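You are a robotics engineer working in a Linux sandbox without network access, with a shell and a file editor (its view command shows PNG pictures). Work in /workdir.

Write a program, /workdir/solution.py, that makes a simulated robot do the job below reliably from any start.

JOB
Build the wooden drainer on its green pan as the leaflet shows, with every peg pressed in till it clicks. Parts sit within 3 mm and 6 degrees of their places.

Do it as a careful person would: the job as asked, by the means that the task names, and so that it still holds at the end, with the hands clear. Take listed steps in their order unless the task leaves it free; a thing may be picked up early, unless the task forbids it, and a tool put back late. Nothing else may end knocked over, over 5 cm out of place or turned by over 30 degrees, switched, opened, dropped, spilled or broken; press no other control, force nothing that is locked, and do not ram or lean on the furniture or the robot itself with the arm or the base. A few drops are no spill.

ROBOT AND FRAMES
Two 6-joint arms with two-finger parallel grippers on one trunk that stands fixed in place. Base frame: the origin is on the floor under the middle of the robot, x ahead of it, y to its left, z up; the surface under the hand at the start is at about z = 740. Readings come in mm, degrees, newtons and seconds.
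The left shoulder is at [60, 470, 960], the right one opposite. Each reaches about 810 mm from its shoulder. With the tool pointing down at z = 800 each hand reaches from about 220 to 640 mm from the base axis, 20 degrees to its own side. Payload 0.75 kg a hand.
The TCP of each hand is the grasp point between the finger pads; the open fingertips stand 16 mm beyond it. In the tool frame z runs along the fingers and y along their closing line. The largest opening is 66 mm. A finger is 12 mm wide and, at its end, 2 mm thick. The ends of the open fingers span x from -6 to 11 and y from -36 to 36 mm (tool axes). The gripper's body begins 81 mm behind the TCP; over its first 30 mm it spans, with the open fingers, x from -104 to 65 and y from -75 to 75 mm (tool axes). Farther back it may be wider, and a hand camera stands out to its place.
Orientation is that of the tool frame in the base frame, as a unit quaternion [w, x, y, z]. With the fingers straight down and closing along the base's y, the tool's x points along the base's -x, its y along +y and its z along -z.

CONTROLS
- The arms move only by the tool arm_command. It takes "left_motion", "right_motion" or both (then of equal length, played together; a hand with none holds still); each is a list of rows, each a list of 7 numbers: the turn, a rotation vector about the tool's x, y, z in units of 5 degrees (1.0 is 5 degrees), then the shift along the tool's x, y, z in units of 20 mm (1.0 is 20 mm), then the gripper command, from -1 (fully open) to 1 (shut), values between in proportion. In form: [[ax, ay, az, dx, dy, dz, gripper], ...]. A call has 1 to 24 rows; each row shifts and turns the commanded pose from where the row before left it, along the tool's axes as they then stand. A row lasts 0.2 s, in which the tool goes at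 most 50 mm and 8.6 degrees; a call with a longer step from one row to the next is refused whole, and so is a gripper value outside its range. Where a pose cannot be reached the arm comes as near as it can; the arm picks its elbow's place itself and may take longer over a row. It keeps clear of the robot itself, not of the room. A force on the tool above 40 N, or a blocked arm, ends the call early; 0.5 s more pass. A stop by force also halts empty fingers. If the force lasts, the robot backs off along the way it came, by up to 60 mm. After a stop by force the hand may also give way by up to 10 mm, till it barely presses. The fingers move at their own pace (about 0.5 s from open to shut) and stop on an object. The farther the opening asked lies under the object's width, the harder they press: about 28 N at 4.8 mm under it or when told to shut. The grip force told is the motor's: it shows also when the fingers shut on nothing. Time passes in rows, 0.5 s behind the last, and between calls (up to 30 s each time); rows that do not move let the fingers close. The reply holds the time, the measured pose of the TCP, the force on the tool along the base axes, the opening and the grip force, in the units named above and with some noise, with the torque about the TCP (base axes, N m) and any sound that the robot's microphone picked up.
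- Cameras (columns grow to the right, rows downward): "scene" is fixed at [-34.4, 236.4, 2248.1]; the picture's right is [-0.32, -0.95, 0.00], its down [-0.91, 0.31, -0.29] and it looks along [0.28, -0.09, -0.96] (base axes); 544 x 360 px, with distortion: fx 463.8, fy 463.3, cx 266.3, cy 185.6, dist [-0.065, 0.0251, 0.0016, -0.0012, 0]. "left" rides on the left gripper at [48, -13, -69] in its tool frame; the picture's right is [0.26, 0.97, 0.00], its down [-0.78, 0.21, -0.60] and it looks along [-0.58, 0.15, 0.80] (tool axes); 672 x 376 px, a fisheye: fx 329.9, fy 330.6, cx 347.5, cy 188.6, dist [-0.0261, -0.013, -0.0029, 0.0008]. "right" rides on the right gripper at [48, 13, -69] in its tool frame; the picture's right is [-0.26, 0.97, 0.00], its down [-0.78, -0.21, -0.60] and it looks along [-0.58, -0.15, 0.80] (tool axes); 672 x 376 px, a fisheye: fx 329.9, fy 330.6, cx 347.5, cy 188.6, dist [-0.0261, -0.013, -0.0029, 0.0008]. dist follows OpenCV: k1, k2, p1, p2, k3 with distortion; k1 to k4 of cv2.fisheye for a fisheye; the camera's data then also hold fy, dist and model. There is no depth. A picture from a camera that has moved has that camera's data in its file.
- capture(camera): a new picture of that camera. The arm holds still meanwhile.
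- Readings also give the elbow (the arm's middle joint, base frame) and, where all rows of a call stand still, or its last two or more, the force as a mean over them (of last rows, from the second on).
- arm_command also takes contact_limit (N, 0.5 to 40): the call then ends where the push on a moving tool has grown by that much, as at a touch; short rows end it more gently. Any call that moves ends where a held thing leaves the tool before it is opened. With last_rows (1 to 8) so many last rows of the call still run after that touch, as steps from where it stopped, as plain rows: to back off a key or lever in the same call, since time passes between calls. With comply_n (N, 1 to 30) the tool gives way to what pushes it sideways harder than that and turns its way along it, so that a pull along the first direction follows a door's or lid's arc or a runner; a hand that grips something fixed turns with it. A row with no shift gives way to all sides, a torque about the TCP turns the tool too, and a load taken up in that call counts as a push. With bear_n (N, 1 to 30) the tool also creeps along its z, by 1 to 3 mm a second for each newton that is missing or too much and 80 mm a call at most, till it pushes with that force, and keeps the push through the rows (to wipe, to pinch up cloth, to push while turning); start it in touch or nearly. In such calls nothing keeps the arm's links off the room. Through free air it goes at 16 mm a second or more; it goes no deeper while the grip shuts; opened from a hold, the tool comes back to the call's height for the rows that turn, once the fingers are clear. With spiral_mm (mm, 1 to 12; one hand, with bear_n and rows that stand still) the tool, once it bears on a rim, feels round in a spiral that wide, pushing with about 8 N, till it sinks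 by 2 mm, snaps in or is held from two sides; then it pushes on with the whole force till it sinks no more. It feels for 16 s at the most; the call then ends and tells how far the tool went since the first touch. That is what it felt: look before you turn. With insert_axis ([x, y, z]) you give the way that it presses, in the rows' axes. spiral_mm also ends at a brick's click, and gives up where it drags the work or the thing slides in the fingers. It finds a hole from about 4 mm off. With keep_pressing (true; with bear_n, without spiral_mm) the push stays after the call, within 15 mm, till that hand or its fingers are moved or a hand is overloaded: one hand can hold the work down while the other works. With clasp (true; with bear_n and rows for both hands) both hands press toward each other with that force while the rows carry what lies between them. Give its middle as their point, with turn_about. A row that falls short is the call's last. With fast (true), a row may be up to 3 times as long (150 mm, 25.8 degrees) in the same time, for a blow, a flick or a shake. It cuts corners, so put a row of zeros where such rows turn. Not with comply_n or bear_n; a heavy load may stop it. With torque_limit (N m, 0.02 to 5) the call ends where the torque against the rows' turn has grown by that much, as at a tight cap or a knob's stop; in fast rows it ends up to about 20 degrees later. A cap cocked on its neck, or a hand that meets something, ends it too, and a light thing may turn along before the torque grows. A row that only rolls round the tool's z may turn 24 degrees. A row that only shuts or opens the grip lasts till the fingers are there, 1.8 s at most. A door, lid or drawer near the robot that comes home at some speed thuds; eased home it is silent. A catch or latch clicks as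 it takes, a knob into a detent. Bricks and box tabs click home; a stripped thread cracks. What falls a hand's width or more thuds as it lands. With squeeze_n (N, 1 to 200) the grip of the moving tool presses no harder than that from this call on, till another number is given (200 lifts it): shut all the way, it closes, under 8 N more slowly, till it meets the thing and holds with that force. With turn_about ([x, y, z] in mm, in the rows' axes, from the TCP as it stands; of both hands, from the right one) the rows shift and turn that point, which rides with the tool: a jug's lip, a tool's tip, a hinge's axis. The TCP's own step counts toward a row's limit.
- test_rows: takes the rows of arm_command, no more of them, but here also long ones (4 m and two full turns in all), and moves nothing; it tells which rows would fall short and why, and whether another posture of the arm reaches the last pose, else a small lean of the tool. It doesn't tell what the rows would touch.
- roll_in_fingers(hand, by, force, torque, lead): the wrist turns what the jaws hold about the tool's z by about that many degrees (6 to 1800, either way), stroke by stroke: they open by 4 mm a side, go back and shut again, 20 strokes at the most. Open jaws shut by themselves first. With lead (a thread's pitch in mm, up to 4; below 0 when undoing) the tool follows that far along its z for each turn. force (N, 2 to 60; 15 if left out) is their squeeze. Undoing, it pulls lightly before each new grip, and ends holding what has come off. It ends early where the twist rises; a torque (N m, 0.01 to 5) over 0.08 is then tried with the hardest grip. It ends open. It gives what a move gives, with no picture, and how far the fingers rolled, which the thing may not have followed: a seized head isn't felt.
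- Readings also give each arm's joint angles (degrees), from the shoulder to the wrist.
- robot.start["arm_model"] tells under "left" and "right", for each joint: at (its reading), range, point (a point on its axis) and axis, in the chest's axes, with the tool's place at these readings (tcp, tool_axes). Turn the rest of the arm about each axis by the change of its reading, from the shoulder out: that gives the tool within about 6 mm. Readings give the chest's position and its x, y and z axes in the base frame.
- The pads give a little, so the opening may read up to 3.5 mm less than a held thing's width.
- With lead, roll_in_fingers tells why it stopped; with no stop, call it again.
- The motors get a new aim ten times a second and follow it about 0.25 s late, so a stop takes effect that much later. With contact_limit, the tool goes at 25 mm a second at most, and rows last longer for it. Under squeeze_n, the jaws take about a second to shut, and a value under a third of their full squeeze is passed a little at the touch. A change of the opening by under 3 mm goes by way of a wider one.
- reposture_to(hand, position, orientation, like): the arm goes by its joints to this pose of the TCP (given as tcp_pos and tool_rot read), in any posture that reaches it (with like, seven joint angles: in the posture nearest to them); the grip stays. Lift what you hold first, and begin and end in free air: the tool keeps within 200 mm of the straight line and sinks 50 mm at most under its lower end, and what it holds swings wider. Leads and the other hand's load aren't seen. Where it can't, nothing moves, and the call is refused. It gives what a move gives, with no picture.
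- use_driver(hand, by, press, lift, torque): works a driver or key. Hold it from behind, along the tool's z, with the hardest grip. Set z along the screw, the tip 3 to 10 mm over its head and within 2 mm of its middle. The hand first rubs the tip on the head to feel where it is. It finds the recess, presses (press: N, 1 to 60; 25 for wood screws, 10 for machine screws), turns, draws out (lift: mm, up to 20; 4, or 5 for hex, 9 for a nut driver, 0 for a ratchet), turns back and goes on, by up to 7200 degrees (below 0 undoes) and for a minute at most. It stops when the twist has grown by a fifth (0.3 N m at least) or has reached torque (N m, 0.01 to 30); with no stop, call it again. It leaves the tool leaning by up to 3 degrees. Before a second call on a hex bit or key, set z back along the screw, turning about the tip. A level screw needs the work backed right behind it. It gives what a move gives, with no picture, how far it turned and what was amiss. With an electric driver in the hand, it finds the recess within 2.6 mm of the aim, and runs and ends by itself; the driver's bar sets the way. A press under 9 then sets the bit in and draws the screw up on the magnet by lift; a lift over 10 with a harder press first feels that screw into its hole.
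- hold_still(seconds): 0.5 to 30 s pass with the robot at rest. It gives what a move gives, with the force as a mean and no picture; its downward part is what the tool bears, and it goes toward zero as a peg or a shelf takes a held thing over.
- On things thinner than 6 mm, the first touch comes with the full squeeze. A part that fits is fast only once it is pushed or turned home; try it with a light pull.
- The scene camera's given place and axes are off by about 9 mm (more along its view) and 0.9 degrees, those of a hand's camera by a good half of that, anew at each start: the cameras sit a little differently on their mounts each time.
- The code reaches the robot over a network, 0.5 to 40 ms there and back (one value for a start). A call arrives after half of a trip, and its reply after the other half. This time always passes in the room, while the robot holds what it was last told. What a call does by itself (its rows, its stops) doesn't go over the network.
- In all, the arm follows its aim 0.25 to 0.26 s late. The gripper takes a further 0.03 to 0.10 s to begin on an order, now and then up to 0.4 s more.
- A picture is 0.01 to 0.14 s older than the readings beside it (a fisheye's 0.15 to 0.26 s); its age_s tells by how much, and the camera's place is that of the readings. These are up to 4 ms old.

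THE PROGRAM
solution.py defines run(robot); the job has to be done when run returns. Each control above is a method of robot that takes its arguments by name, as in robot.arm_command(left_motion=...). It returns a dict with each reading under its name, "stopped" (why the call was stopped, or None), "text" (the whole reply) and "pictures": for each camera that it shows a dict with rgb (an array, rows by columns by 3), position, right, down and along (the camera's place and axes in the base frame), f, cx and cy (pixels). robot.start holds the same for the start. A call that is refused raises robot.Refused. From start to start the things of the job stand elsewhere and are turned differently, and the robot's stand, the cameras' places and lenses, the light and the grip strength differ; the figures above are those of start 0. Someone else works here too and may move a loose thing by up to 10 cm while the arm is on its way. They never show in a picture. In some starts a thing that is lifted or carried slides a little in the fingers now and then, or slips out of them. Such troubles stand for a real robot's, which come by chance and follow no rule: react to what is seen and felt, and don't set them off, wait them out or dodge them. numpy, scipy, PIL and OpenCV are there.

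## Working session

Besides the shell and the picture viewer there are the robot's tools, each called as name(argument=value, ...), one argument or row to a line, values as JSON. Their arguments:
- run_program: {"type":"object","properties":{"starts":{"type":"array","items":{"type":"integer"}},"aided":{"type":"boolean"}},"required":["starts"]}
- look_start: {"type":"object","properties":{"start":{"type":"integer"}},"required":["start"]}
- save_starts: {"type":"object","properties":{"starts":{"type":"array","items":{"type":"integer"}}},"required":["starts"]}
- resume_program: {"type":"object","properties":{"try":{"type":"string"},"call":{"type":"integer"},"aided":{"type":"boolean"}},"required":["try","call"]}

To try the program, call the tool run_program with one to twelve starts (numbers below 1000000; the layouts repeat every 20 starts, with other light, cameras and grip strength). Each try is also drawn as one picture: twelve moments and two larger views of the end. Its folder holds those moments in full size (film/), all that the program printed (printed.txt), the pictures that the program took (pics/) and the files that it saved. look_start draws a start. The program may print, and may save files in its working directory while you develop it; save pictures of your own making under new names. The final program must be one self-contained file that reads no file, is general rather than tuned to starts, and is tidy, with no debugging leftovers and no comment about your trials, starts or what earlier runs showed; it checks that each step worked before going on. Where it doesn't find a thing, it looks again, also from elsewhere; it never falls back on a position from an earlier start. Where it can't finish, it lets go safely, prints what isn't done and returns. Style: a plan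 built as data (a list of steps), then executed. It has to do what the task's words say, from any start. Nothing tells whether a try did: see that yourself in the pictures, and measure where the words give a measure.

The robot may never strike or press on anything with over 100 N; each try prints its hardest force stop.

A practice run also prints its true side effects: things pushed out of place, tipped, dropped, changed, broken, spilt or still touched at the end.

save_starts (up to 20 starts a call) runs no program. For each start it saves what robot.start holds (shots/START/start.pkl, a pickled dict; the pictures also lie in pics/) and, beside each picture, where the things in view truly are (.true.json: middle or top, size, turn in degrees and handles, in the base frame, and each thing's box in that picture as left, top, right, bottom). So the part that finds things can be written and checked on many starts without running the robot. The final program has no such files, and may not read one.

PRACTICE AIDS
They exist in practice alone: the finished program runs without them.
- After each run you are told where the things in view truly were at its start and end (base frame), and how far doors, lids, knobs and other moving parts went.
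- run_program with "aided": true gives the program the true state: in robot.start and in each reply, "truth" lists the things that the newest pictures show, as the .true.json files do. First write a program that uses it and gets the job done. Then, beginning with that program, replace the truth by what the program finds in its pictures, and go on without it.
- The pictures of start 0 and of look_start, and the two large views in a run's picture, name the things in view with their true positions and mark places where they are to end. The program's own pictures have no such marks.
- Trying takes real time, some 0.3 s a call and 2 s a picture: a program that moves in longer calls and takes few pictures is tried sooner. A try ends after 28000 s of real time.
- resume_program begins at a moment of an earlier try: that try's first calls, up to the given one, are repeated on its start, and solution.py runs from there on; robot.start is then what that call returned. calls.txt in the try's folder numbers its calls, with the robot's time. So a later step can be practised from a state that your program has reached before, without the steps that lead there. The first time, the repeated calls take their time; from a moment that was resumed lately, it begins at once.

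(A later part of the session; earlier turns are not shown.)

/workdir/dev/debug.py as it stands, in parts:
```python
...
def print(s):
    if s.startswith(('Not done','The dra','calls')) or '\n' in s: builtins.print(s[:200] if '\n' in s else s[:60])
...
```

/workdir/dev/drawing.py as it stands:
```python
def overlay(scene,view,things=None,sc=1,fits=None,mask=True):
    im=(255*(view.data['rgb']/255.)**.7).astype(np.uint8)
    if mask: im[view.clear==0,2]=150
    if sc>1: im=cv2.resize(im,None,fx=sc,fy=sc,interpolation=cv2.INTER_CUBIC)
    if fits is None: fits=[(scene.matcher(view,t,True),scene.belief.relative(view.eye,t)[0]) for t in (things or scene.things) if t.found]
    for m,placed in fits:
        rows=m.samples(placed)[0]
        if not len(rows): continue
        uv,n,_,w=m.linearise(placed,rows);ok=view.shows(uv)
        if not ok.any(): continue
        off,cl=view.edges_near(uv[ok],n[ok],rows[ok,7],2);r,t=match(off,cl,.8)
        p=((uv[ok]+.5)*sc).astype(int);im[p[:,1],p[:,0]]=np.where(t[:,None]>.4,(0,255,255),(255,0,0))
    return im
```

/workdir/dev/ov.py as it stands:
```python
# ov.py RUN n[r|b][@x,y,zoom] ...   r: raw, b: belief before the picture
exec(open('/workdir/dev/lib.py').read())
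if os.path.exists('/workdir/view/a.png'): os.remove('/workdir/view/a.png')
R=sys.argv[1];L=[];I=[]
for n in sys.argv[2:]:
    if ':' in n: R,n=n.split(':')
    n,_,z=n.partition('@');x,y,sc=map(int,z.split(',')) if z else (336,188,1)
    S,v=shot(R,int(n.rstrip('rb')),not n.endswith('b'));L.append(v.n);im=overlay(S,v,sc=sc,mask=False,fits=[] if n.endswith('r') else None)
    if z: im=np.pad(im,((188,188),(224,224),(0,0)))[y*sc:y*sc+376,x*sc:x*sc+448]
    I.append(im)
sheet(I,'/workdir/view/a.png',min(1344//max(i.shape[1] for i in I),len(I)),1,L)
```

run_program(
  starts=[64,77,61,66,71,74,63,67],
)

```text
start 64: the program ran to its end; ended at 1846 s after 1164 calls; force stops 1, the hardest at 40 N; side effects: none; picture: runs/018_start64/film.png
truly, at the start (base frame, mm): green drainer pan middle [574.0, -30.0, 747.0], turned -90.0 degrees; notched bearer middle [598.0, 243.0, 761.0], turned -94.0 degrees; notched bearer middle [424.0, -42.0, 753.0], turned 6.0 degrees; plate rail middle [593.0, 405.0, 760.0], turned -173.0 degrees; plate rail middle [602.0, 292.0, 760.0], turned -4.0 degrees; glass rail middle [606.0, 342.0, 760.0], turned -4.0 degrees; cream cutlery pot middle [692.0, -472.0, 790.0], turned -113.0 degrees; green pot divider middle [675.0, -298.0, 798.0], turned -90.0 degrees; short drainer peg middle [470.0, -268.0, 786.0], turned -90.0 degrees; short drainer peg middle [470.0, -314.0, 786.0], turned -90.0 degrees; short drainer peg middle [470.0, -360.0, 786.0], turned -90.0 degrees; short drainer peg middle [470.0, -406.0, 786.0], turned -90.0 degrees; short drainer peg middle [470.0, -452.0, 786.0], turned -90.0 degrees; short drainer peg middle [518.0, -268.0, 786.0], turned -90.0 degrees; short drainer peg middle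 [518.0, -314.0, 786.0], turned -90.0 degrees; short drainer peg middle [518.0, -360.0, 786.0], turned -90.0 degrees
truly, at the end (base frame, mm): green drainer pan middle [506.0, -33.0, 747.0], turned -91.0 degrees; notched bearer middle [505.0, -93.0, 758.0], turned 89.0 degrees; notched bearer middle [507.0, 97.0, 758.0], turned 89.0 degrees; plate rail middle [444.0, 3.0, 765.0], turned 89.0 degrees; plate rail middle [506.0, 2.0, 765.0], turned -91.0 degrees; glass rail middle [568.0, 1.0, 765.0], turned -91.0 degrees; cream cutlery pot middle [504.0, -165.0, 787.0], turned -91.0 degrees; green pot divider middle [504.0, -164.0, 799.0], turned -91.0 degrees; short drainer peg middle [506.0, 74.0, 801.0], turned -134.0 degrees; short drainer peg middle [506.0, 38.0, 801.0], turned -104.0 degrees; short drainer peg middle [505.0, 2.0, 801.0], turned -90.0 degrees; short drainer peg middle [505.0, -34.0, 801.0], turned -58.0 degrees; short drainer peg middle [504.0, -70.0, 801.0], turned -46.0 degrees; short drainer peg middle [444.0, 74.0, 801.0], turned -76.0 degrees; short drainer peg middle [444.0, 39.0, 801.0], turned -45.0 degrees; short drainer peg middle [444.0, 3.0, 801.0], turned -45.0 degrees
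Not done: check the drainer
calls 1164 sim 1846s real 2108s cpu 156s

start 77: the program ran to its end; ended at 2371 s after 1497 calls; force stops 3, the hardest at 40 N; side effects: dr pot on the floor; picture: runs/018_start77/film.png
truly, at the start (base frame, mm): green drainer pan middle [570.0, 74.0, 747.0], turned -88.0 degrees; notched bearer middle [547.0, 361.0, 761.0], turned -84.0 degrees; notched bearer middle [580.0, 274.0, 749.0], turned 89.0 degrees; plate rail middle [498.0, 513.0, 760.0], turned -3.0 degrees; plate rail middle [542.0, 411.0, 760.0], turned 6.0 degrees; glass rail middle [537.0, 461.0, 760.0], turned 6.0 degrees; cream cutlery pot middle [642.0, -377.0, 790.0], turned 159.0 degrees; green pot divider middle [625.0, -198.0, 798.0], turned -90.0 degrees; short drainer peg middle [420.0, -168.0, 786.0], turned -90.0 degrees; short drainer peg middle [420.0, -214.0, 786.0], turned -90.0 degrees; short drainer peg middle [420.0, -260.0, 786.0], turned -90.0 degrees; short drainer peg middle [420.0, -306.0, 786.0], turned -90.0 degrees; short drainer peg middle [420.0, -352.0, 786.0], turned -90.0 degrees; short drainer peg middle [468.0, -168.0, 786.0], turned -90.0 degrees; short drainer peg middle [468.0, -214.0, 786.0], turned -90.0 degrees; short drainer peg middle [468.0, -260.0, 786.0], turned -90.0 degrees
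truly, at the end (base frame, mm): green drainer pan middle [486.0, 76.0, 747.0], turned -88.0 degrees; notched bearer middle [480.0, 205.0, 758.0], turned -87.0 degrees; notched bearer middle [489.0, 16.0, 758.0], turned -87.0 degrees; plate rail middle [422.0, 107.0, 765.0], turned -87.0 degrees; plate rail middle [484.0, 111.0, 765.0], turned -87.0 degrees; glass rail middle [546.0, 113.0, 765.0], turned 93.0 degrees; cream cutlery pot middle [458.0, -188.0, 28.0], turned -107.0 degrees; green pot divider middle [488.0, -58.0, 795.0], turned -88.0 degrees; short drainer peg middle [480.0, 183.0, 801.0], turned -86.0 degrees; short drainer peg middle [482.0, 147.0, 801.0], turned 4.0 degrees; short drainer peg middle [484.0, 111.0, 801.0], turned -89.0 degrees; short drainer peg middle [486.0, 74.0, 801.0], turned -148.0 degrees; short drainer peg middle [487.0, 39.0, 801.0], turned -86.0 degrees; short drainer peg middle [419.0, 179.0, 801.0], turned -101.0 degrees; short drainer peg middle [420.0, 143.0, 801.0], turned -100.0 degrees; short drainer peg middle [423.0, 107.0, 801.0], turned -86.0 degrees
Not done: check the drainer
calls 1497 sim 2372s real 2525s cpu 209s

start 61: the program ran to its end; ended at 1713 s after 1190 calls; force stops 0; side effects: none; picture: runs/018_start61/film.png
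truly, at the start (base frame, mm): green drainer pan middle [470.0, 18.0, 747.0], turned -87.0 degrees; notched bearer middle [301.0, 206.0, 760.0], turned -14.0 degrees; notched bearer middle [500.0, 237.0, 761.0], turned 91.0 degrees; plate rail middle [491.0, 492.0, 750.0], turned -10.0 degrees; plate rail middle [448.0, 340.0, 760.0], turned -2.0 degrees; glass rail middle [450.0, 390.0, 760.0], turned -2.0 degrees; cream cutlery pot middle [566.0, -409.0, 790.0], turned 144.0 degrees; green pot divider middle [525.0, -248.0, 798.0], turned -90.0 degrees; short drainer peg middle [320.0, -218.0, 786.0], turned -90.0 degrees; short drainer peg middle [320.0, -264.0, 786.0], turned -90.0 degrees; short drainer peg middle [320.0, -310.0, 786.0], turned -90.0 degrees; short drainer peg middle [320.0, -356.0, 786.0], turned -90.0 degrees; short drainer peg middle [320.0, -402.0, 786.0], turned -90.0 degrees; short drainer peg middle [368.0, -218.0, 786.0], turned -90.0 degrees; short drainer peg middle [368.0, -264.0, 786.0], turned -90.0 degrees; short drainer peg middle [368.0, -310.0, 786.0], turned -90.0 degrees
truly, at the end (base frame, mm): green drainer pan middle [443.0, 21.0, 747.0], turned -86.0 degrees; notched bearer middle [434.0, 150.0, 758.0], turned 94.0 degrees; notched bearer middle [446.0, -40.0, 758.0], turned -86.0 degrees; plate rail middle [378.0, 51.0, 765.0], turned 94.0 degrees; plate rail middle [440.0, 55.0, 765.0], turned -86.0 degrees; glass rail middle [502.0, 59.0, 765.0], turned -86.0 degrees; cream cutlery pot middle [451.0, -112.0, 787.0], turned 94.0 degrees; green pot divider middle [451.0, -112.0, 799.0], turned -86.0 degrees; short drainer peg middle [435.0, 126.0, 801.0], turned 79.0 degrees; short drainer peg middle [437.0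, 90.0, 801.0], turned 16.0 degrees; short drainer peg middle [439.0, 54.0, 801.0], turned -12.0 degrees; short drainer peg middle [442.0, 19.0, 801.0], turned -56.0 degrees; short drainer peg middle [444.0, -17.0, 801.0], turned -40.0 degrees; short drainer peg middle [373.0, 122.0, 801.0], turned 5.0 degrees; short drainer peg middle [375.0, 86.0, 801.0], turned -37.0 degrees; short drainer peg middle [378.0, 51.0, 801.0], turned -57.0 degrees
Not done: fit the divider; have the pan in its place; check 
calls 1190 sim 1712s real 2155s cpu 186s

start 66: the program ran to its end; ended at 1521 s after 1078 calls; force stops 0; side effects: none; picture: runs/018_start66/film.png
truly, at the start (base frame, mm): green drainer pan middle [427.0, 72.0, 747.0], turned -98.0 degrees; notched bearer middle [425.0, 359.0, 761.0], turned -91.0 degrees; notched bearer middle [425.0, 309.0, 761.0], turned -91.0 degrees; plate rail middle [552.0, 584.0, 757.0], turned -144.0 degrees; plate rail middle [463.0, 405.0, 760.0], turned 0.0 degrees; glass rail middle [426.0, 459.0, 760.0], turned -1.0 degrees; cream cutlery pot middle [416.0, -482.0, 782.0], turned -149.0 degrees; green pot divider middle [525.0, -198.0, 798.0], turned -90.0 degrees; short drainer peg middle [320.0, -168.0, 786.0], turned -90.0 degrees; short drainer peg middle [320.0, -214.0, 786.0], turned -90.0 degrees; short drainer peg middle [320.0, -260.0, 786.0], turned -90.0 degrees; short drainer peg middle [320.0, -306.0, 786.0], turned -90.0 degrees; short drainer peg middle [320.0, -352.0, 786.0], turned -90.0 degrees; short drainer peg middle [368.0, -168.0, 786.0], turned -90.0 degrees; short drainer peg middle [368.0, -214.0, 786.0], turned -90.0 degrees; short drainer peg middle [368.0, -260.0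, 786.0], turned -90.0 degrees
truly, at the end (base frame, mm): green drainer pan middle [427.0, 72.0, 747.0], turned -98.0 degrees; notched bearer middle [417.0, 13.0, 758.0], turned -98.0 degrees; notched bearer middle [445.0, 200.0, 758.0], turned -98.0 degrees; plate rail middle [370.0, 115.0, 765.0], turned 82.0 degrees; plate rail middle [431.0, 106.0, 765.0], turned -98.0 degrees; glass rail middle [492.0, 97.0, 765.0], turned -98.0 degrees; cream cutlery pot middle [407.0, -59.0, 787.0], turned -98.0 degrees; green pot divider middle [406.0, -60.0, 799.0], turned -99.0 degrees; short drainer peg middle [441.0, 178.0, 801.0], turned -83.0 degrees; short drainer peg middle [436.0, 142.0, 801.0], turned -83.0 degrees; short drainer peg middle [431.0, 106.0, 801.0], turned 35.0 degrees; short drainer peg middle [425.0, 70.0, 801.0], turned -38.0 degrees; short drainer peg middle [421.0, 35.0, 801.0], turned -53.0 degrees; short drainer peg middle [380.0, 187.0, 801.0], turned -23.0 degrees; short drainer peg middle [375.0, 151.0, 801.0], turned -38.0 degrees; short drainer peg middle [369.0, 115.0, 801.0], turned 37.0 degrees
The drainer is built.
calls 1078 sim 1520s real 1923s cpu 159s

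start 71: the program ran to its end; ended at 1544 s after 1146 calls; force stops 0; side effects: none; picture: runs/018_start71/film.png
truly, at the start (base frame, mm): green drainer pan middle [474.0, 63.0, 747.0], turned -89.0 degrees; notched bearer middle [518.0, 612.0, 753.0], turned 99.0 degrees; notched bearer middle [425.0, 320.0, 761.0], turned 57.0 degrees; plate rail middle [490.0, 500.0, 760.0], turned 0.0 degrees; plate rail middle [500.0, 399.0, 760.0], turned 0.0 degrees; glass rail middle [476.0, 465.0, 760.0], turned 0.0 degrees; cream cutlery pot middle [655.0, -361.0, 789.0], turned 41.0 degrees; green pot divider middle [575.0, -198.0, 798.0], turned -90.0 degrees; short drainer peg middle [370.0, -168.0, 786.0], turned -90.0 degrees; short drainer peg middle [370.0, -214.0, 786.0], turned -90.0 degrees; short drainer peg middle [370.0, -260.0, 786.0], turned -90.0 degrees; short drainer peg middle [370.0, -306.0, 786.0], turned -90.0 degrees; short drainer peg middle [370.0, -352.0, 786.0], turned -90.0 degrees; short drainer peg middle [418.0, -168.0, 786.0], turned -90.0 degrees; short drainer peg middle [418.0, -214.0, 786.0], turned -90.0 degrees; short drainer peg middle [418.0, -260.0, 786.0], turned -90.0 degrees
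truly, at the end (base frame, mm): green drainer pan middle [472.0, 65.0, 747.0], turned -89.0 degrees; notched bearer middle [473.0, 5.0, 758.0], turned -89.0 degrees; notched bearer middle [469.0, 195.0, 758.0], turned 91.0 degrees; plate rail middle [409.0, 99.0, 765.0], turned -89.0 degrees; plate rail middle [471.0, 100.0, 765.0], turned -89.0 degrees; glass rail middle [533.0, 102.0, 765.0], turned -89.0 degrees; cream cutlery pot middle [474.0, -68.0, 787.0], turned 91.0 degrees; green pot divider middle [474.0, -68.0, 799.0], turned -89.0 degrees; short drainer peg middle [469.0, 172.0, 801.0], turned -133.0 degrees; short drainer peg middle [470.0, 136.0, 801.0], turned -30.0 degrees; short drainer peg middle [471.0, 100.0, 801.0], turned 105.0 degrees; short drainer peg middle [471.0, 63.0, 801.0], turned 2.0 degrees; short drainer peg middle [472.0, 28.0, 801.0], turned -30.0 degrees; short drainer peg middle [408.0, 171.0, 801.0], turned 47.0 degrees; short drainer peg middle [409.0, 135.0, 801.0], turned 151.0 degrees; short drainer peg middle [409.0, 98.0, 801.0], turned -29.0 degrees
The drainer is built.
calls 1146 sim 1544s real 2021s cpu 139s

start 74: the program ran to its end; ended at 1902 s after 1199 calls; force stops 1, the hardest at 40 N; side effects: none; picture: runs/018_start74/film.png
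truly, at the start (base frame, mm): green drainer pan middle [533.0, 29.0, 747.0], turned -83.0 degrees; notched bearer middle [522.0, 321.0, 761.0], turned -90.0 degrees; notched bearer middle [523.0, 271.0, 761.0], turned -90.0 degrees; plate rail middle [473.0, 553.0, 756.0], turned 36.0 degrees; plate rail middle [522.0, 371.0, 760.0], turned 0.0 degrees; glass rail middle [522.0, 421.0, 760.0], turned 0.0 degrees; cream cutlery pot middle [705.0, -355.0, 789.0], turned 109.0 degrees; green pot divider middle [625.0, -248.0, 798.0], turned -90.0 degrees; short drainer peg middle [420.0, -218.0, 786.0], turned -90.0 degrees; short drainer peg middle [420.0, -264.0, 786.0], turned -90.0 degrees; short drainer peg middle [420.0, -310.0, 786.0], turned -90.0 degrees; short drainer peg middle [420.0, -356.0, 786.0], turned -90.0 degrees; short drainer peg middle [420.0, -402.0, 786.0], turned -90.0 degrees; short drainer peg middle [468.0, -218.0, 786.0], turned -90.0 degrees; short drainer peg middle [468.0, -264.0, 786.0], turned -90.0 degrees; short drainer peg middle [468.0, -310.0, 786.0], turned -90.0 degrees
truly, at the end (base frame, mm): green drainer pan middle [483.0, 26.0, 747.0], turned -81.0 degrees; notched bearer middle [492.0, -33.0, 758.0], turned -82.0 degrees; notched bearer middle [464.0, 154.0, 758.0], turned -81.0 degrees; plate rail middle [416.0, 52.0, 765.0], turned -81.0 degrees; plate rail middle [478.0, 60.0, 765.0], turned -81.0 degrees; glass rail middle [539.0, 70.0, 765.0], turned -81.0 degrees; cream cutlery pot middle [503.0, -105.0, 787.0], turned 98.0 degrees; green pot divider middle [503.0, -104.0, 799.0], turned -82.0 degrees; short drainer peg middle [467.0, 131.0, 801.0], turned 98.0 degrees; short drainer peg middle [472.0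, 96.0, 801.0], turned -22.0 degrees; short drainer peg middle [477.0, 60.0, 801.0], turned -140.0 degrees; short drainer peg middle [483.0, 24.0, 801.0], turned -79.0 degrees; short drainer peg middle [488.0, -11.0, 801.0], turned -51.0 degrees; short drainer peg middle [406.0, 123.0, 801.0], turned -95.0 degrees; short drainer peg middle [411.0, 87.0, 801.0], turned -79.0 degrees; short drainer peg middle [416.0, 51.0, 801.0], turned -35.0 degrees
Not done: check the drainer
calls 1199 sim 1902s real 2123s cpu 149s

start 63: the program ran to its end; ended at 1458 s after 1062 calls; force stops 0; side effects: none; picture: runs/018_start63/film.png
truly, at the start (base frame, mm): green drainer pan middle [460.0, 70.0, 747.0], turned -90.0 degrees; notched bearer middle [511.0, 309.0, 761.0], turned -62.0 degrees; notched bearer middle [488.0, 697.0, 753.0], turned 130.0 degrees; plate rail middle [440.0, 500.0, 760.0], turned 0.0 degrees; plate rail middle [440.0, 400.0, 760.0], turned 0.0 degrees; glass rail middle [440.0, 450.0, 760.0], turned 0.0 degrees; cream cutlery pot middle [488.0, -440.0, 782.0], turned 120.0 degrees; green pot divider middle [525.0, -198.0, 798.0], turned -90.0 degrees; short drainer peg middle [320.0, -168.0, 786.0], turned -90.0 degrees; short drainer peg middle [320.0, -214.0, 786.0], turned -90.0 degrees; short drainer peg middle [320.0, -260.0, 786.0], turned -90.0 degrees; short drainer peg middle [320.0, -306.0, 786.0], turned -90.0 degrees; short drainer peg middle [320.0, -352.0, 786.0], turned -90.0 degrees; short drainer peg middle [368.0, -168.0, 786.0], turned -90.0 degrees; short drainer peg middle [368.0, -214.0, 786.0], turned -90.0 degrees; short drainer peg middle [368.0, -260.0, 786.0], turned -90.0 degrees
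truly, at the end (base frame, mm): green drainer pan middle [460.0, 70.0, 747.0], turned -90.0 degrees; notched bearer middle [459.0, 200.0, 758.0], turned -90.0 degrees; notched bearer middle [459.0, 10.0, 758.0], turned 90.0 degrees; plate rail middle [398.0, 105.0, 765.0], turned -90.0 degrees; plate rail middle [459.0, 105.0, 765.0], turned -90.0 degrees; glass rail middle [521.0, 105.0, 765.0], turned -90.0 degrees; cream cutlery pot middle [459.0, -63.0, 787.0], turned 90.0 degrees; green pot divider middle [459.0, -62.0, 799.0], turned -90.0 degrees; short drainer peg middle [459.0, 177.0, 801.0], turned -119.0 degrees; short drainer peg middle [459.0, 141.0, 801.0], turned 30.0 degrees; short drainer peg middle [459.0, 104.0, 801.0], turned 59.0 degrees; short drainer peg middle [459.0, 68.0, 801.0], turned -153.0 degrees; short drainer peg middle [459.0, 33.0, 801.0], turned -89.0 degrees; short drainer peg middle [398.0, 177.0, 801.0], turned 29.0 degrees; short drainer peg middle [398.0, 141.0, 801.0], turned 45.0 degrees; short drainer peg middle [397.0, 105.0, 801.0], turned -134.0 degrees
The drainer is built.
calls 1062 sim 1458s real 1877s cpu 133s

start 67: the program ran to its end; ended at 1271 s after 956 calls; force stops 0; side effects: none; picture: runs/018_start67/film.png
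truly, at the start (base frame, mm): green drainer pan middle [554.0, 15.0, 747.0], turned -89.0 degrees; notched bearer middle [549.0, 289.0, 761.0], turned 96.0 degrees; notched bearer middle [566.0, 235.0, 761.0], turned 97.0 degrees; plate rail middle [531.0, 484.0, 757.0], turned -170.0 degrees; plate rail middle [548.0, 353.0, 760.0], turned 4.0 degrees; glass rail middle [544.0, 403.0, 760.0], turned 4.0 degrees; cream cutlery pot middle [488.0, -508.0, 782.0], turned -127.0 degrees; green pot divider middle [625.0, -248.0, 798.0], turned -90.0 degrees; short drainer peg middle [420.0, -218.0, 786.0], turned -90.0 degrees; short drainer peg middle [420.0, -264.0, 786.0], turned -90.0 degrees; short drainer peg middle [420.0, -310.0, 786.0], turned -90.0 degrees; short drainer peg middle [420.0, -356.0, 786.0], turned -90.0 degrees; short drainer peg middle [420.0, -402.0, 786.0], turned -90.0 degrees; short drainer peg middle [468.0, -218.0, 786.0], turned -90.0 degrees; short drainer peg middle [468.0, -264.0, 786.0], turned -90.0 degrees; short drainer peg middle [468.0, -310.0, 786.0], turned -90.0 degrees
truly, at the end (base frame, mm): green drainer pan middle [458.0, 14.0, 747.0], turned -87.0 degrees; notched bearer middle [460.0, -46.0, 758.0], turned -87.0 degrees; notched bearer middle [451.0, 144.0, 758.0], turned 93.0 degrees; plate rail middle [394.0, 46.0, 765.0], turned 93.0 degrees; plate rail middle [456.0, 49.0, 765.0], turned -87.0 degrees; glass rail middle [518.0, 51.0, 765.0], turned -87.0 degrees; cream cutlery pot middle [464.0, -118.0, 787.0], turned -87.0 degrees; green pot divider middle [464.0, -118.0, 799.0], turned -87.0 degrees; short drainer peg middle [452.0, 121.0, 801.0], turned 47.0 degrees; short drainer peg middle [454.0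, 84.0, 801.0], turned -42.0 degrees; short drainer peg middle [455.0, 49.0, 801.0], turned -41.0 degrees; short drainer peg middle [457.0, 13.0, 801.0], turned -72.0 degrees; short drainer peg middle [459.0, -23.0, 801.0], turned -56.0 degrees; short drainer peg middle [390.0, 117.0, 801.0], turned -86.0 degrees; short drainer peg middle [392.0, 82.0, 801.0], turned -42.0 degrees; short drainer peg middle [393.0, 45.0, 801.0], turned -57.0 degrees
Not done: fit the divider; have the pan in its place; check 
calls 956 sim 1271s real 1655s cpu 131s
```

```bash
cd /workdir; export OMP_NUM_THREADS=1 OPENBLAS_NUM_THREADS=1; for s in 64 77 61 66 71 74 63 67; do echo "== $s"; grep -E "STEP|TROUBLE" runs/018_start$s/log.txt | awk '/STEP/{st=$3" "$4" "$5} /TROUBLE/{n=$1;$1="";$2=""; k=st":"substr($0,1,60); if(k!=last) printf "%s%s %s", (last?"\n":""), n, k; else printf "+"; last=k} END{print ""}'; done
```

```text
== 64
[1013] check the drainer:  not seen in place: glass rail, peg 2 of the glass rail, pe
[1030] check the drainer:  not seen in place: glass rail, peg 1 of the glass rail, pe
[1052] check the drainer:  not seen in place: middle rail, glass rail, peg 1 of the g
[1067] check the drainer:  not seen in place: peg 1 of the glass rail, peg 2 of the g
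[1088] check the drainer:  not seen in place: glass rail, peg 1 of the glass rail, pe++++
== 77
[1277] have the pan:  the left hand does not see the pan+
[1352] check the drainer:  not seen in place: bearer 1, bearer 2, middle rail, glass 
[1370] check the drainer:  not seen in place: glass rail, peg 1 of the glass rail, pe
[1385] check the drainer:  not seen in place: bearer 1, bearer 2, middle rail, glass +
[1422] check the drainer:  not seen in place: peg 1 of the glass rail, peg 2 of the g
[1440] check the drainer:  not seen in place: bearer 2, glass rail, peg 1 of the glas
[1459] check the drainer:  not seen in place: bearer 1, bearer 2, middle rail, glass 
[1478] check the drainer:  not seen in place: glass rail, peg 1 of the glass rail, pe+
== 61
[118] find the pot:  not found: pot
[1171] divider  :  no way is found to take the divider to its place++++++++
== 66
[168] middle  :  the plate rail has slipped out of the left hand
[854] peg 2 front:  no way is found to take the short peg to its place
== 71

== 74
[1035] check the drainer:  not seen in place: glass rail, peg 1 of the glass rail, pe++++++++
== 63
[166] glass  :  the glass rail is not where it was
== 67
[247] front  :  the plate rail is not where it was
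[937] divider  :  no way is found to take the divider to its place++++++++
```

```bash
cd /workdir; grep -n -A14 "STEP have the pan in" runs/018_start64/log.txt | cut -d- -f2- | cut -c1-130; grep -c slide_pan runs/018_start{64,77,74}/log.txt; echo; awk '/STEP have the pan in/,/STEP check/' runs/018_start77/log.txt | cut -c1-120 | head -24; echo; grep -B14 -m1 "no way is found to take the divider" runs/018_start61/log.txt | cut -c1-120; grep -B9 -m1 "no way is found to take the divider" runs/018_start67/log.txt | cut -c1-120
```

```text
1717:[976] STEP have the pan in its place
[976] find pan t=1318
[976] slide_pan 70.5 t=1318
[977]    mov l [ 205.  469. 1040.] err [-1.5 -0.5 -0.5] 0.6deg q [  0. -41. 128.  -0.  93.   1.]
[978]    mov r [389. -17. 823.] err [ 0.1  1.  -0.3] 0.1deg q [ 61.  44.  70. -24.  57.  70.]
[979]    trk R pan True sc70 [-0.   0.   0.1  0.1 -0.   0. ]
[980]    mov r [389. -19. 783.] err [0.1 0.  1.2] 0.3deg
[981]    trk R pan True sc65 [-0.   0.   0.  -0.  -0.1  0. ]
[982]    mov r [387. -20. 762.] err [-1.1 -1.8 -2.2] 0.7deg
[983]    mov r [386. -22. 757.] err [-1.9 -3.4 -5.1] 0.7deg F [-0. -0. -6.] [1.1, 2.5, 7.5]
[984]   say stops so far: 1, the hardest at 40 N | stopped in row 7 (right hand): the force on the tool passed its limit at 40 N (
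[984]    mov r [388. -21. 758.] err [-78.   -1.4  -4.3] 2.9deg F [-0. -0. -6.] [3.4, 7.1, 4.8]
[985]   say stops so far: 1, the hardest at 40 N
[986]   say stops so far: 1, the hardest at 40 N
[986]    mov r [386. -17. 818.] err [ 1.2  3.  16.1] 2.3deg
runs/018_start64/log.txt:2
runs/018_start77/log.txt:4
runs/018_start74/log.txt:2

[1255] STEP have the pan in its place
[1255] find pan t=1723
[1255] slide_pan 95.2 t=1723
[1256]    mov r [ 220. -464. 1046.] err [ 0.5 -1.1  3.3] 1.0deg q [ -1. -41. 128.   0.  92.  -1.]
[1257]    mov l [368.  83. 823.] err [-0.7  1.5  0.8] 0.8deg q [-60.  33.  91.  26.  52. -74.]
[1258]    trk L pan True sc65 [-0.   0.   0.1  0.1 -0.   0. ]
[1259]    mov l [369.  79. 782.] err [ 0.7 -2.3  1.6] 0.5deg
[1260]    trk L pan True sc62 [-0.  -0.   0.   0.  -0.1  0. ]
[1261]    mov l [369.  81. 763.] err [ 0.3 -0.1 -0.1] 0.3deg
[1262]    mov l [368.  83. 758.] err [-0.3  1.7 -3.1] 0.4deg F [-0. -0. -6.] [-1.6, 4.0, 8.3]
[1263]   say stops so far: 1, the hardest at 40 N | stopped in row 9 (left hand): the force on the tool passed its limit
[1263]    mov l [376.  76. 758.] err [-92.3 -10.4  -3. ] 1.8deg F [-0. -0. -6.] [6.9, -10.8, 2.0]
[1264]   say stops so far: 1, the hardest at 40 N
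[1265]   say stops so far: 1, the hardest at 40 N
[1265]    mov l [374.  79. 805.] err [1.8 2.  7. ] 0.9deg
[1265] study left pan 2.0 t=1743
[1266]   say stops so far: 1, the hardest at 40 N
[1266]    mov l [566. 144. 998.] err [-0.   2.2  5.6] 0.4deg q [-25.  37.  53. -30.  72. -96.]
[1267]    trk L pan False sc44 [0. 0. 0. 0. 0. 0.]
[1268]   say stops so far: 1, the hardest at 40 N
[1268]    mov l [497.  64. 972.] err [-0.2  0.3 -2. ] 0.3deg q [ -47.   31.   68.   11.   55. -126.]
[1269]    trk L pan False sc41 [0. 0. 0. 0. 0. 0.]
[1270]   say stops so far: 1, the hardest at 40 N
[1271]   say stops so far: 1, the hardest at 40 N

[1166] check divider left,right t=1674
[1168]    trk LR pan True sc72/65 [-0.   0.  -0.   0.   0.2  0. ]
[1168]    trk LR pot True sc72/66 [ 0.  -0.  -0.  -0.  -0.1  0. ]
[1168]    trk LR divider True sc65/68 [-0.6 -0.   0.4  0.7 -0.2  2.1]
[1168] miss -> [-0.04 -1.31  0.58  3.13 -0.01 -1.69]
[1169]    mov l [ 215.  472. 1039.] err [0.6 0.9 0.8] 0.6deg q [ -0. -41. 128.   0.  92.  -0.]
[1170]    mov r [ 421. -157.  931.] err [ 0.5 -0.5  1.6] 0.3deg q [ 36.  25.  82.  12.  71. -11.]
[1171]    trk R pan True sc67 [-0.   0.1 -0.   0.2  0.1 -0.1]
[1171]    trk R pot True sc67 [-0.   0.   0.  -0.1 -0.1 -0. ]
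[1171]    trk R divider True sc70 [ 0.1 -0.   0.  -0.3 -0.1  0. ]
[1171] miss -> [ 0.05 -1.31  0.58  2.86  0.02 -1.61]
[1171] find pan t=1683
[1171] find peg stand t=1683
[1171] find divider t=1683
[1171] TROUBLE no way is found to take the divider to its place
[935]    mov l [ 213.  466. 1037.] err [ 0.8 -0.9 -0.2] 0.7deg q [  0. -40. 128.  -0.  93.   1.]
[936]    mov r [ 424. -183.  921.] err [0.8 0.3 0.1] 0.6deg q [29. 17. 98. 27. 56. -2.]
[937]    trk R pan True sc62 [-0.   0.   0.1  0.1  0.  -0.1]
[937]    trk R pot True sc61 [-0.   0.  -0.   0.1 -0.1 -0. ]
[937]    trk R divider True sc66 [-0.2  0.2 -0.2  0.   0.   0.1]
[937] miss -> [ 0.65 -1.01  1.79  2.38 -0.2  -2.03]
[937] find pan t=1242
[937] find peg stand t=1242
[937] find divider t=1242
[937] TROUBLE no way is found to take the divider to its place
```

```bash
cd /workdir; ls runs/018_start77/film | head -20 | tr '\n' ' '; grep -n "say" runs/018_start77/log.txt | grep -v "snap" | cut -c1-150 | head
```

```text
00_0s.png 01_37s.png 02_110s.png 03_186s.png 04_378s.png 05_586s.png 06_806s.png 07_996s.png 08_1367s.png 09_1687s.png 10_2197s.png 11_2371s.png 1981:[1184]   say heard: thud, thud
2101:[1263]   say stops so far: 1, the hardest at 40 N | stopped in row 9 (left hand): the force on the tool passed its limit at 40 N (the readings ar
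2103:[1264]   say stops so far: 1, the hardest at 40 N
2104:[1265]   say stops so far: 1, the hardest at 40 N
2107:[1266]   say stops so far: 1, the hardest at 40 N
2110:[1268]   say stops so far: 1, the hardest at 40 N
2113:[1270]   say stops so far: 1, the hardest at 40 N
2114:[1271]   say stops so far: 1, the hardest at 40 N
2117:[1273]   say stops so far: 1, the hardest at 40 N
2120:[1275]   say stops so far: 1, the hardest at 40 N
```

```bash
cd /workdir; awk '/STEP pot/,/STEP have/' runs/018_start77/log.txt | grep -v "find\|trk.* pan " | cut -c1-110 | awk 'NR>8 && NR<62'
```

```text
[1053]    trk R pot True sc65 [ 0.1  0.1  0.1  0.2 -0.  -0.4]
[1054]    mov r [ 653. -369.  830.] err [0.8 1.9 1.1] 0.6deg
[1055]    trk R pot True sc68 [ 0.  -0.2 -0.   0.2  0.1 -0. ]
[1056]    mov r [ 650. -370.  826.] err [-2.3  0.8 -2.8] 0.7deg
[1057]    width 55.1 31.2
[1058]    mov r [ 650. -372.  859.] err [-0.1 -1.  -3. ] 0.2deg
[1059]    trk R pot True sc62 [-0.1 -0.1  0.3  1.4  0.3 -0.7]
[1059] place right pot  t=1477
[1061]    mov r [494. -54. 852.] err [-0.5  1.4 -1.2] 0.3deg q [ 48.  49.  54. -14.  67.  54.]
[1061] spot_for right pot  t=1484
[1062]    mov l [366. -31. 821.] err [ 5.3 -1.2  5.2] 0.7deg q [ -71.   42.   86.   72.   39. -110.]
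[1062] aim left,right pot 8.5 t=1490
[1064]    trk LR pot True sc77/58 [ 0.2 -0.4 -0.   0.5  0.1 -0.3]
[1064] miss -> [-0.19 -0.3  -0.03 -0.95  0.66 27.17]
[1065]    mov r [495. -55. 840.] err [-0.4 -0.2 -1. ] 0.1deg
[1067]    trk LR pot True sc76/57 [ 0.1  0.1  0.1 -0.   0.1 -0.1]
[1067] miss -> [ 0.05 -0.11 -0.3  -0.48  0.27 17.36]
[1068]    mov r [496. -55. 836.] err [ 0.6 -0.1  0.8] 0.3deg
[1070]    trk LR pot True sc78/58 [ 0.1 -0.   0.   0.   0.   0. ]
[1070] miss -> [-0.06 -0.09 -0.39  0.2  -0.21 13.19]
[1070] sink left,right pot 0.0 t=1494
[1071]    mov r [494. -55. 824.] err [-0.8  0.3  1.6] 0.3deg F [-0. -0. -3.] [-2.6, -1.9, 7.1]
[1073]    trk LR pot True sc77/60 [-0.2 -0.2 -0.  -0.1 -0.  -0. ]
[1073] miss -> [ 0.35 -0.09 -0.3  -1.    0.72  1.65]
[1073] sink -> True
[1073] release right pan t=1496
[1075]    mov r [495. -54. 857.] err [1.  1.1 3.9] 0.2deg
[1076] check pot left,right t=1500
[1078]    trk LR pot True sc73/61 [-0.6  0.2 -0.1 -0.1  0.2 -1.1]
[1078] miss -> [-0.23  0.14 -0.43 -1.27  0.53  0.55]
[1078] STEP divider
[1078] miss -> [  -0.27    0.45  176.62 -149.09 -135.52   -0.1 ]
[1078] pick divider  t=1500
[1078] seize right divider   66.0 t=1500
[1079]    mov l [ 217.  466. 1040.] err [-1.2 -1.1 -2. ] 0.4deg q [ -0. -41. 129.   0.  92.  -0.]
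[1080]    mov r [ 635. -197.  901.] err [ 0.6 -1.6  1.7] 0.4deg q [ 30.  47.  50. -15.  63.  40.]
[1081]    trk R peg stand True sc68 [-0.   0.   0.  -0.1  0.  -0. ]
[1081]    trk R divider True sc68 [ 0.1 -0.   0.2 -0.   0.  -0.1]
[1082]    mov r [ 634. -193.  865.] err [-0.1  2.  -0.3] 0.3deg
[1083]    trk R peg stand True sc69 [ 0. -0.  0.  0. -0.  0.]
[1083]    trk R divider True sc70 [-0.   0.1  0.2  0.   0.   0. ]
[1084]    mov r [ 634. -195.  840.] err [0.1 0.1 0.1] 0.3deg
[1085]    trk R peg stand True sc67 [ 0.   0.   0.   0.1 -0.   0. ]
[1085]    trk R divider True sc69 [-0.2  0.   0.1  0.  -0.   0.1]
[1086]    width 47.4 31.1
[1087]    mov r [ 634. -197.  871.] err [-0.9 -0.8 -3.1] 0.3deg
[1088]    trk R divider True sc71 [-0.3  0.8 -0.5 -0.2 -0.3 -0. ]
[1088] place right divider  t=1518
[1089]    mov r [491. -53. 946.] err [-0.   0.6  0.1] 0.4deg q [ 51.  39.  56. -22.  69.  59.]
[1089] spot_for right divider  t=1522
[1090]    mov l [470.  83. 939.] err [ 0.3  2.3 -5.5] 0.6deg q [-29.  38.  69. -50.  73.  22.]
[1090] aim left,right divider 85.0 t=1527
[1092]    trk LR pot True sc71 [ 0.2 -0.   0.  -0.3 -0.   0.1]
```

```bash
cd /workdir; awk '/^\[1092\]/,/STEP have/' runs/018_start77/log.txt | grep -E "miss|sink l|wiggle|aim|say|release|trk.* pot " | sed -E 's/left,right //; s/t=[0-9]+//; s/ +/ /g; s/trk LR pot True//; s/(sc[0-9\/]+) .*/\1/' | awk '{n=$1;$1="";printf "%s%s",(/sink|aim|say|release/?"\n"n:""),$0}' | sed -E 's/([0-9]\.[0-9])[0-9]/\1/g; s/miss -> //g; s/right divider //g' | cut -c1-260 | head -16; for s in 64 61 66 71 74 63 67; do awk '/STEP divider/,/STEP have/' runs/018_start$s/log.txt | awk -v s=$s '/width/{w=$3} /wiggle/{k++} /aim/{a++} /miss/{m=$0} END{print s,"w",w,"wig",k,"aim",a,m}'; done
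```

```text
 sc71 [ -0.1 0.1 0.5 0.4 -0.2 103.9] sc71/77 [ 0.0 0.3 -0.2 -0.5 -1.4 94.7] sc71/75 [-0.0 -0.0 -0.5 -0.3 -0.1 90.9] sc71/78 [-0.1 -0.1 -0.3 -0.7 0.4 85.3] sc69/79 [ 0.1 0.2 -0.3 -1.0 0.4 84.4] sc70/77 [-0.3 -0.4 0.1 1.1 -0.3 88.3] sc70/72 [-0.1 -0.4 0.1 0.9 0.
[1116] sink divider 77.0 sc70/77 [-0.0 -0.0 -0.1 -0.9 1.6 78.6]
[1119] sink divider 62.0 sc69/68 [ 3.6 0.1 -0.8 -1.0 1.4 79.6] wiggle 75.7 2.0 sc70/74 [ 1.7 0.2 0.2 -1.4 2.8 79.2] wiggle 75.4 4.0 sc69/60 [ 3.3 0.2 0.3 -0.7 5.2 78.9] [ 3.3 0.3 0.2 -0.7 4.2 79.3]
[1132] aim divider 85.0 sc63 [ 4.1 -0.1 -0.1 0.5 6.7 95.8] sc62 [ 0.2 0.0 -0.3 0.5 1.3 94.7] sc62 [ 0.0 -0.2 -0.4 -0.9 0.5 87.7] sc63 [-0.4 -0.1 0.1 1.0 -0.9 87.6] sc62 [-0.0 -0.1 0.1 1.0 -0.1 85.9] sc63 [ 0.3 0.4 -0.3 -2.5 0.9 81.5] sc62 [ 0.0 0.0 -0.0 -0.3 -
[1152] sink divider 77.0 sc60/83 [ 0.3 0.2 -0.4 -1.0 1.1 71.4]
[1155] sink divider 62.0 sc60/74 [ 0.7 0.1 -0.3 -0.7 0.7 56.0]
[1158] sink divider 30.0 sc61/71 [-0.4 -0.9 -0.3 1.1 -0.4 26.1]
[1161] sink divider 12.0 sc70/49 [ 1.6 -0.1 -0.1 -0.6 3.1 11.1]
[1164] release right pot sc64/62 [ 1.9 1.3 0.8 -2.2 3.1 -0.7] trk R pot True sc67 [ 0.0 1.5 -0.2 -2.8 0.0 -0.6]
[1184] say heard: thud, thud
[1218] aim divider 85.0 trk LR pot False sc18 [ 0.7 2.8 -0.3 -4.6 -0.9 104.5] trk LR pot False sc14/21 [ 0.5 -0.4 -0.0 -2.5 1. 84.6] trk LR pot False sc15 [-0.0 -0.8 0.0 0.4 -0.8 90.8] trk LR pot False sc15/31 [ 0.0 -0.8 0.1 1.3 -0.8 87.7] trk LR pot False sc1
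[1238] sink divider 77.0 trk LR pot False sc17/22 [ 0.5 0.2 0.6 -0.9 -0.4 70.5]
[1241] sink divider 62.0 trk LR pot False sc17/29 [ 0.1 0.1 0.4 -0.8 0.4 59.5]
[1244] sink divider 30.0 trk LR pot False sc17/27 [ 0.3 0.1 0.2 -1.2 0.5 24.6]
[1247] sink divider 5.0 trk LR pot False sc15/23 [ 0.4 0.1 0.4 -1.0 1.1 -0.7]
[1250] release right pot trk LR pot False sc15/24 [ 0.0 0.2 0.4 -1.0 0.7 -5.4]
64 w 47.5 wig 2 aim 1 [976] miss -> [-0.23 -0.01  1.27  0.73 -0.86 -0.25]
61 w 2.8 wig 4 aim 3 [1187] miss -> [ 0.05 -1.31  0.58  2.86  0.02 -1.61]
66 w 2.8 wig  aim 1 [1071] miss -> [-0.81 -0.67  0.8   1.81 -0.5  -1.73]
71 w 2.9 wig  aim 1 [1132] miss -> [-0.25 -1.06 -0.29  0.41  0.78 -1.66]
74 w 47.3 wig 2 aim 1 [1003] miss -> [ 1.18  0.03  0.94  0.65  1.25 -0.72]
63 w 3.1 wig  aim 1 [1052] miss -> [-0.39 -0.86  0.65  1.24 -0.5  -1.38]
67 w 47.3 wig  aim 1 [953] miss -> [ 0.65 -1.01  1.79  2.38 -0.2  -2.03]
```

```bash
cd /workdir; python - <<'E'
from PIL import Image
im=Image.open('runs/018_start67/film.png');print(im.size)
w,h=im.size;im.crop((0,int(h*0.58),w,h)).resize((1100,int(1100*h*.42/w))).save('view/a.png')
E
cat runs/018_start{64,61,66,71,74,63,67}/log.txt | awk '/STEP check/{c=1} /STEP find/{c=0} !c && /trk (LR|RL)/{k=$4;if($5!~/True|False|None/){k=k" "$5;r=$6}else r=$5; n[k" "r]++} END{for(k in n) printf "%s %d; ", k,n[k]}'; echo; grep -h JUMP runs/018_start*/log.txt | cut -c1-100 | wc -l
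```

```text
(1280, 1000)
bearer True 551; short peg True 526; glass rail True 218; plate rail True 634; divider True 100; tall peg True 187; pot True 150; pan True 1108; 
41
```

View /workdir/view/a.png

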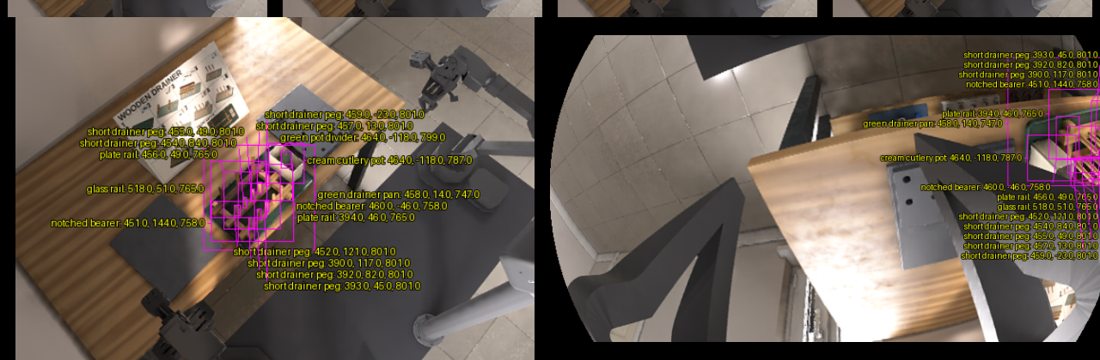

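```bash
cd /workdir; for s in 64 74; do awk '/STEP check/,/TROUBLE/' runs/018_start$s/log.txt | grep -E "trk.*(tall|glass)" | awk '{printf "%s%s ",substr($4,1,1),$7}'; echo; done; grep -B9 -A12 "has slipped out" runs/018_start66/log.txt | grep -v "find p[ae]" | cut -c1-105; grep -B5 -A6 "no way is found" runs/018_start66/log.txt | grep -v "find" | cut -c1-105; awk '/STEP find the pot/,/STEP find the bear/' runs/018_start61/log.txt | grep saw | cut -c1-70 | head -8; grep -h JUMP runs/018_start*/log.txt | awk '{printf "%s ", $3$4}'
```

```text
gsc11 tsc tsc24 tsc5 gsc27 tsc tsc24 tsc13 gsc28 tsc56 tsc2 tsc1 gsc21 tsc5 tsc11 
gsc25 tsc5 tsc13 tsc13 gsc14 tsc tsc29 tsc6 gsc21 tsc12 tsc17 tsc24 
[164]    trk L plate rail True sc78 [-0.1 -0.2 -0.   0.  -0.  -0.2]
[165]    width 19.1 33.6
[166]    mov l [488. 397. 806.] err [-0.9 -0.2 -1.3] 0.7deg
[167]    trk L plate rail True sc80 [ 0.3 -0.1 -0.1 -0.   0.1 -0.1]
[167] find plate rail t=325
[167] place left middle rail  t=325
[168]   say stopped in row 13 (left hand): the held thing left the tool; the commanded pose is now the me
[168] TROUBLE the plate rail has slipped out of the left hand
[168] recover t=329
[170] find plate rail t=331
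[171]    mov l [ 470.  217. 1008.] err [-1.   5.5 18.9] 2.7deg q [-41.  33.  55.  24. 103.  67.]
[172]    saw plate rail sc0.81 sh0.91 [486. 288. 759.] 142 0
[172] miss -> [  -0.18    0.42 -118.73 -195.58   21.06   -5.29]
[172] pick plate rail  t=334
[172] seize left plate rail   44.0 t=334
[173]    mov l [475. 297. 836.] err [ 1.7 -0.3  2.4] 0.5deg q [-23.  24. 102.   3.  47.  18.]
[174]    trk L plate rail True sc82 [-0.4 -0.9  0.4  1.1  0.4  1.5]
[175]    mov l [472. 297. 804.] err [-0.  -0.6  2.4] 0.6deg
[852]    mov r [ 312.  -36. 1081.] err [-0.1  0.4  0.3] 0.5deg
[854]    trk RL short peg True sc81/79 [ 0.  -0.5  0.3  0.1  0.1 -2.4]
[854] TROUBLE no way is found to take the short peg to its place
[854] recover t=1207
[854] miss -> [ -64.39   28.64 -147.9    92.01  -15.17  233.91]
[856] hand_over left  t=1210
[28]    saw pot sc0.78 sh1.00 [ 552. -428.  788.] 54 1
[28]    saw pot sc0.67 sh0.94 [604. -96. 788.] 86 2
[28]    saw pot sc0.54 sh0.95 [612. 181. 784.] 177 2
[28]    saw pot sc0.53 sh0.99 [ 599. -173.  787.] 164 0
[30]    saw pot sc0.52 sh1.00 [ 570. -409.  779.] 54 2
[32]    saw pot sc0.46 sh1.00 [ 568. -418.  783.] 54 1
[39]    saw pot sc0.78 sh1.00 [ 552. -428.  788.] 54 1
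[39]    saw pot sc0.67 sh0.94 [604. -96. 788.] 86 2
Rtall Rtall Rtall Rtall Rpeg Rshort Rshort LRshort Rpeg LRdivider Rtall Rtall Lshort LRshort LRshort LRshort Rshort Lbearer Rtall RLpan RLtall RLtall Rtall Rshort Rshort LRshort LRdivider Lglass Lshort Rshort Rtall RLtall Rshort Rpot Rtall LRdivider Lshort LRdivider Rdivider Ldivider Ldivider 
```

```bash
cd /workdir; export OMP_NUM_THREADS=1 OPENBLAS_NUM_THREADS=1; sed -n '/^def pot_shape/,/^def divider/p' src/b_shapes.py; awk '/STEP find the pot/,/STEP find the bear/' runs/018_start61/log.txt | grep saw | grep -E " 5[67][0-9]\. -4" | awk '{printf "%s%s ",$1,$4}'; echo; for f in runs/01[78]_*/log.txt; do awk '/STEP find the pot/,/STEP find the bear/' $f | grep saw | awk '{a[$1]=a[$1]?a[$1]:$4;l=$1} END{printf "%s%s ",l,a[l]}'; done; python dev/ov.py 018_start61 30r 32r | tail -1
```

```text
def pot_shape():
    shape = Shape("pot", (110, 56, 85), CREAM)
    x, y, z = shape.half
    shape.corner = 4.6
    shape.outline(x, y, z, shape.corner)
    shape.outline(x - POT_WALL, y - POT_WALL, z, 2, 0.7)
    shape.outline(x, y, 1.5 - z, shape.corner)
    shape.solid((2 - x, 2 - y, -z), (x - 2, y - 2, POT_WALL - z))
    for k in (-1, 1):
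        shape.solid((k * (x - POT_WALL), 2 - y, -z), (k * (x - 0.5), y - 2, z - 0.5))
        shape.solid((2 - x, k * (y - POT_WALL), -z), (x - 2, k * (y - 0.5), z - 0.5))
    return shape


def divider_shape():
[30]sc0.52 [32]sc0.46 [42]sc0.54 [44]sc0.47 [62]sc0.56 [65]sc0.46 [124]sc0.48 [126]sc0.49 [134]sc0.50 [136]sc0.48 [152]sc0.51 [155]sc0.60 
[66]sc0.68 [33]sc0.68 [40]sc0.73 [30]sc0.66 [32]sc0.73 [67]sc0.78 [34]sc0.68 [32]sc0.66 [155]sc0.60 [42]sc0.61 [34]sc0.77 [72]sc0.66 [34]sc0.72 [31]sc0.76 [33]sc0.76 [36]sc0.78 
```

View /workdir/view/a.png

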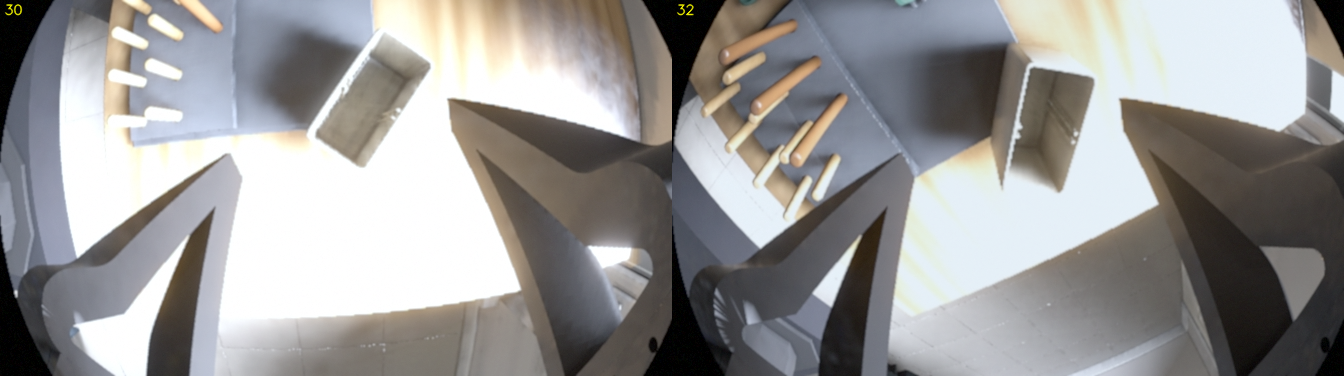

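```bash
cd /workdir; sed -n '/^class View/,/def project/p' src/c_view.py; sed -n '/def pixels/,/def cover/p' src/c_view.py; grep -n "^def " -A0 dev/lib.py; sed -n '/^def shot/,/^def /p' dev/lib.py | head -12
```

```text
class View:
    """One picture with its lens; eye is the frame of the camera that took it."""

    def __init__(self, eye, data):
        self.eye, self.data = eye, data
        self.rgb = cv2.GaussianBlur(np.asarray(data["rgb"], np.float32), (0, 0), 0.7)
        self.height, self.width = self.rgb.shape[:2]
        self.clear = np.zeros((self.height, self.width), np.uint8)
        self.clear[3:-3, 3:-3] = 1
        self.fisheye = data.get("model") == "fisheye"
        if self.fisheye:
            v, u = np.mgrid[:self.height, :self.width]
            self.clear[np.hypot(u - data["cx"], v - data["cy"]) > data["f"]] = 0
        self.maps, self.blockers = {}, []

    def project(self, points):
    def pixels(self, uv):
        return (np.clip(uv[..., 1] + 0.5, 0, self.height - 1).astype(int),
                np.clip(uv[..., 0] + 0.5, 0, self.width - 1).astype(int))

    def shows(self, uv):
        return self.clear[self.pixels(uv)] > 0

    def colours(self, uv):
        uv = np.asarray(uv, np.float32)
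        return cv2.remap(self.rgb, uv[..., 0], uv[..., 1], cv2.INTER_CUBIC, borderMode=cv2.BORDER_REPLICATE)

    def cover(self, corners, margin=4):
6:def unpack(r):
--
9:def survey(s):
--
11:def truths(s):
--
17:def true_of(s,name):
--
22:def survey_view(s,want):
--
28:def rundir(r): return sorted(glob.glob(f'/workdir/runs/{r}*'),key=len)[0]
29:def shots_of(r): return sorted(int(os.path.basename(f)[:-4]) for f in glob.glob(rundir(r)+'/ov/*.pkl'))
30:def shot(r,n,after=False):
--
39:def seats_of(S):
--
46:def wrap(a,p=360.): return (a+p/2)%p-p/2
def shots_of(r): return sorted(int(os.path.basename(f)[:-4]) for f in glob.glob(rundir(r)+'/ov/*.pkl'))
def shot(r,n,after=False):
```

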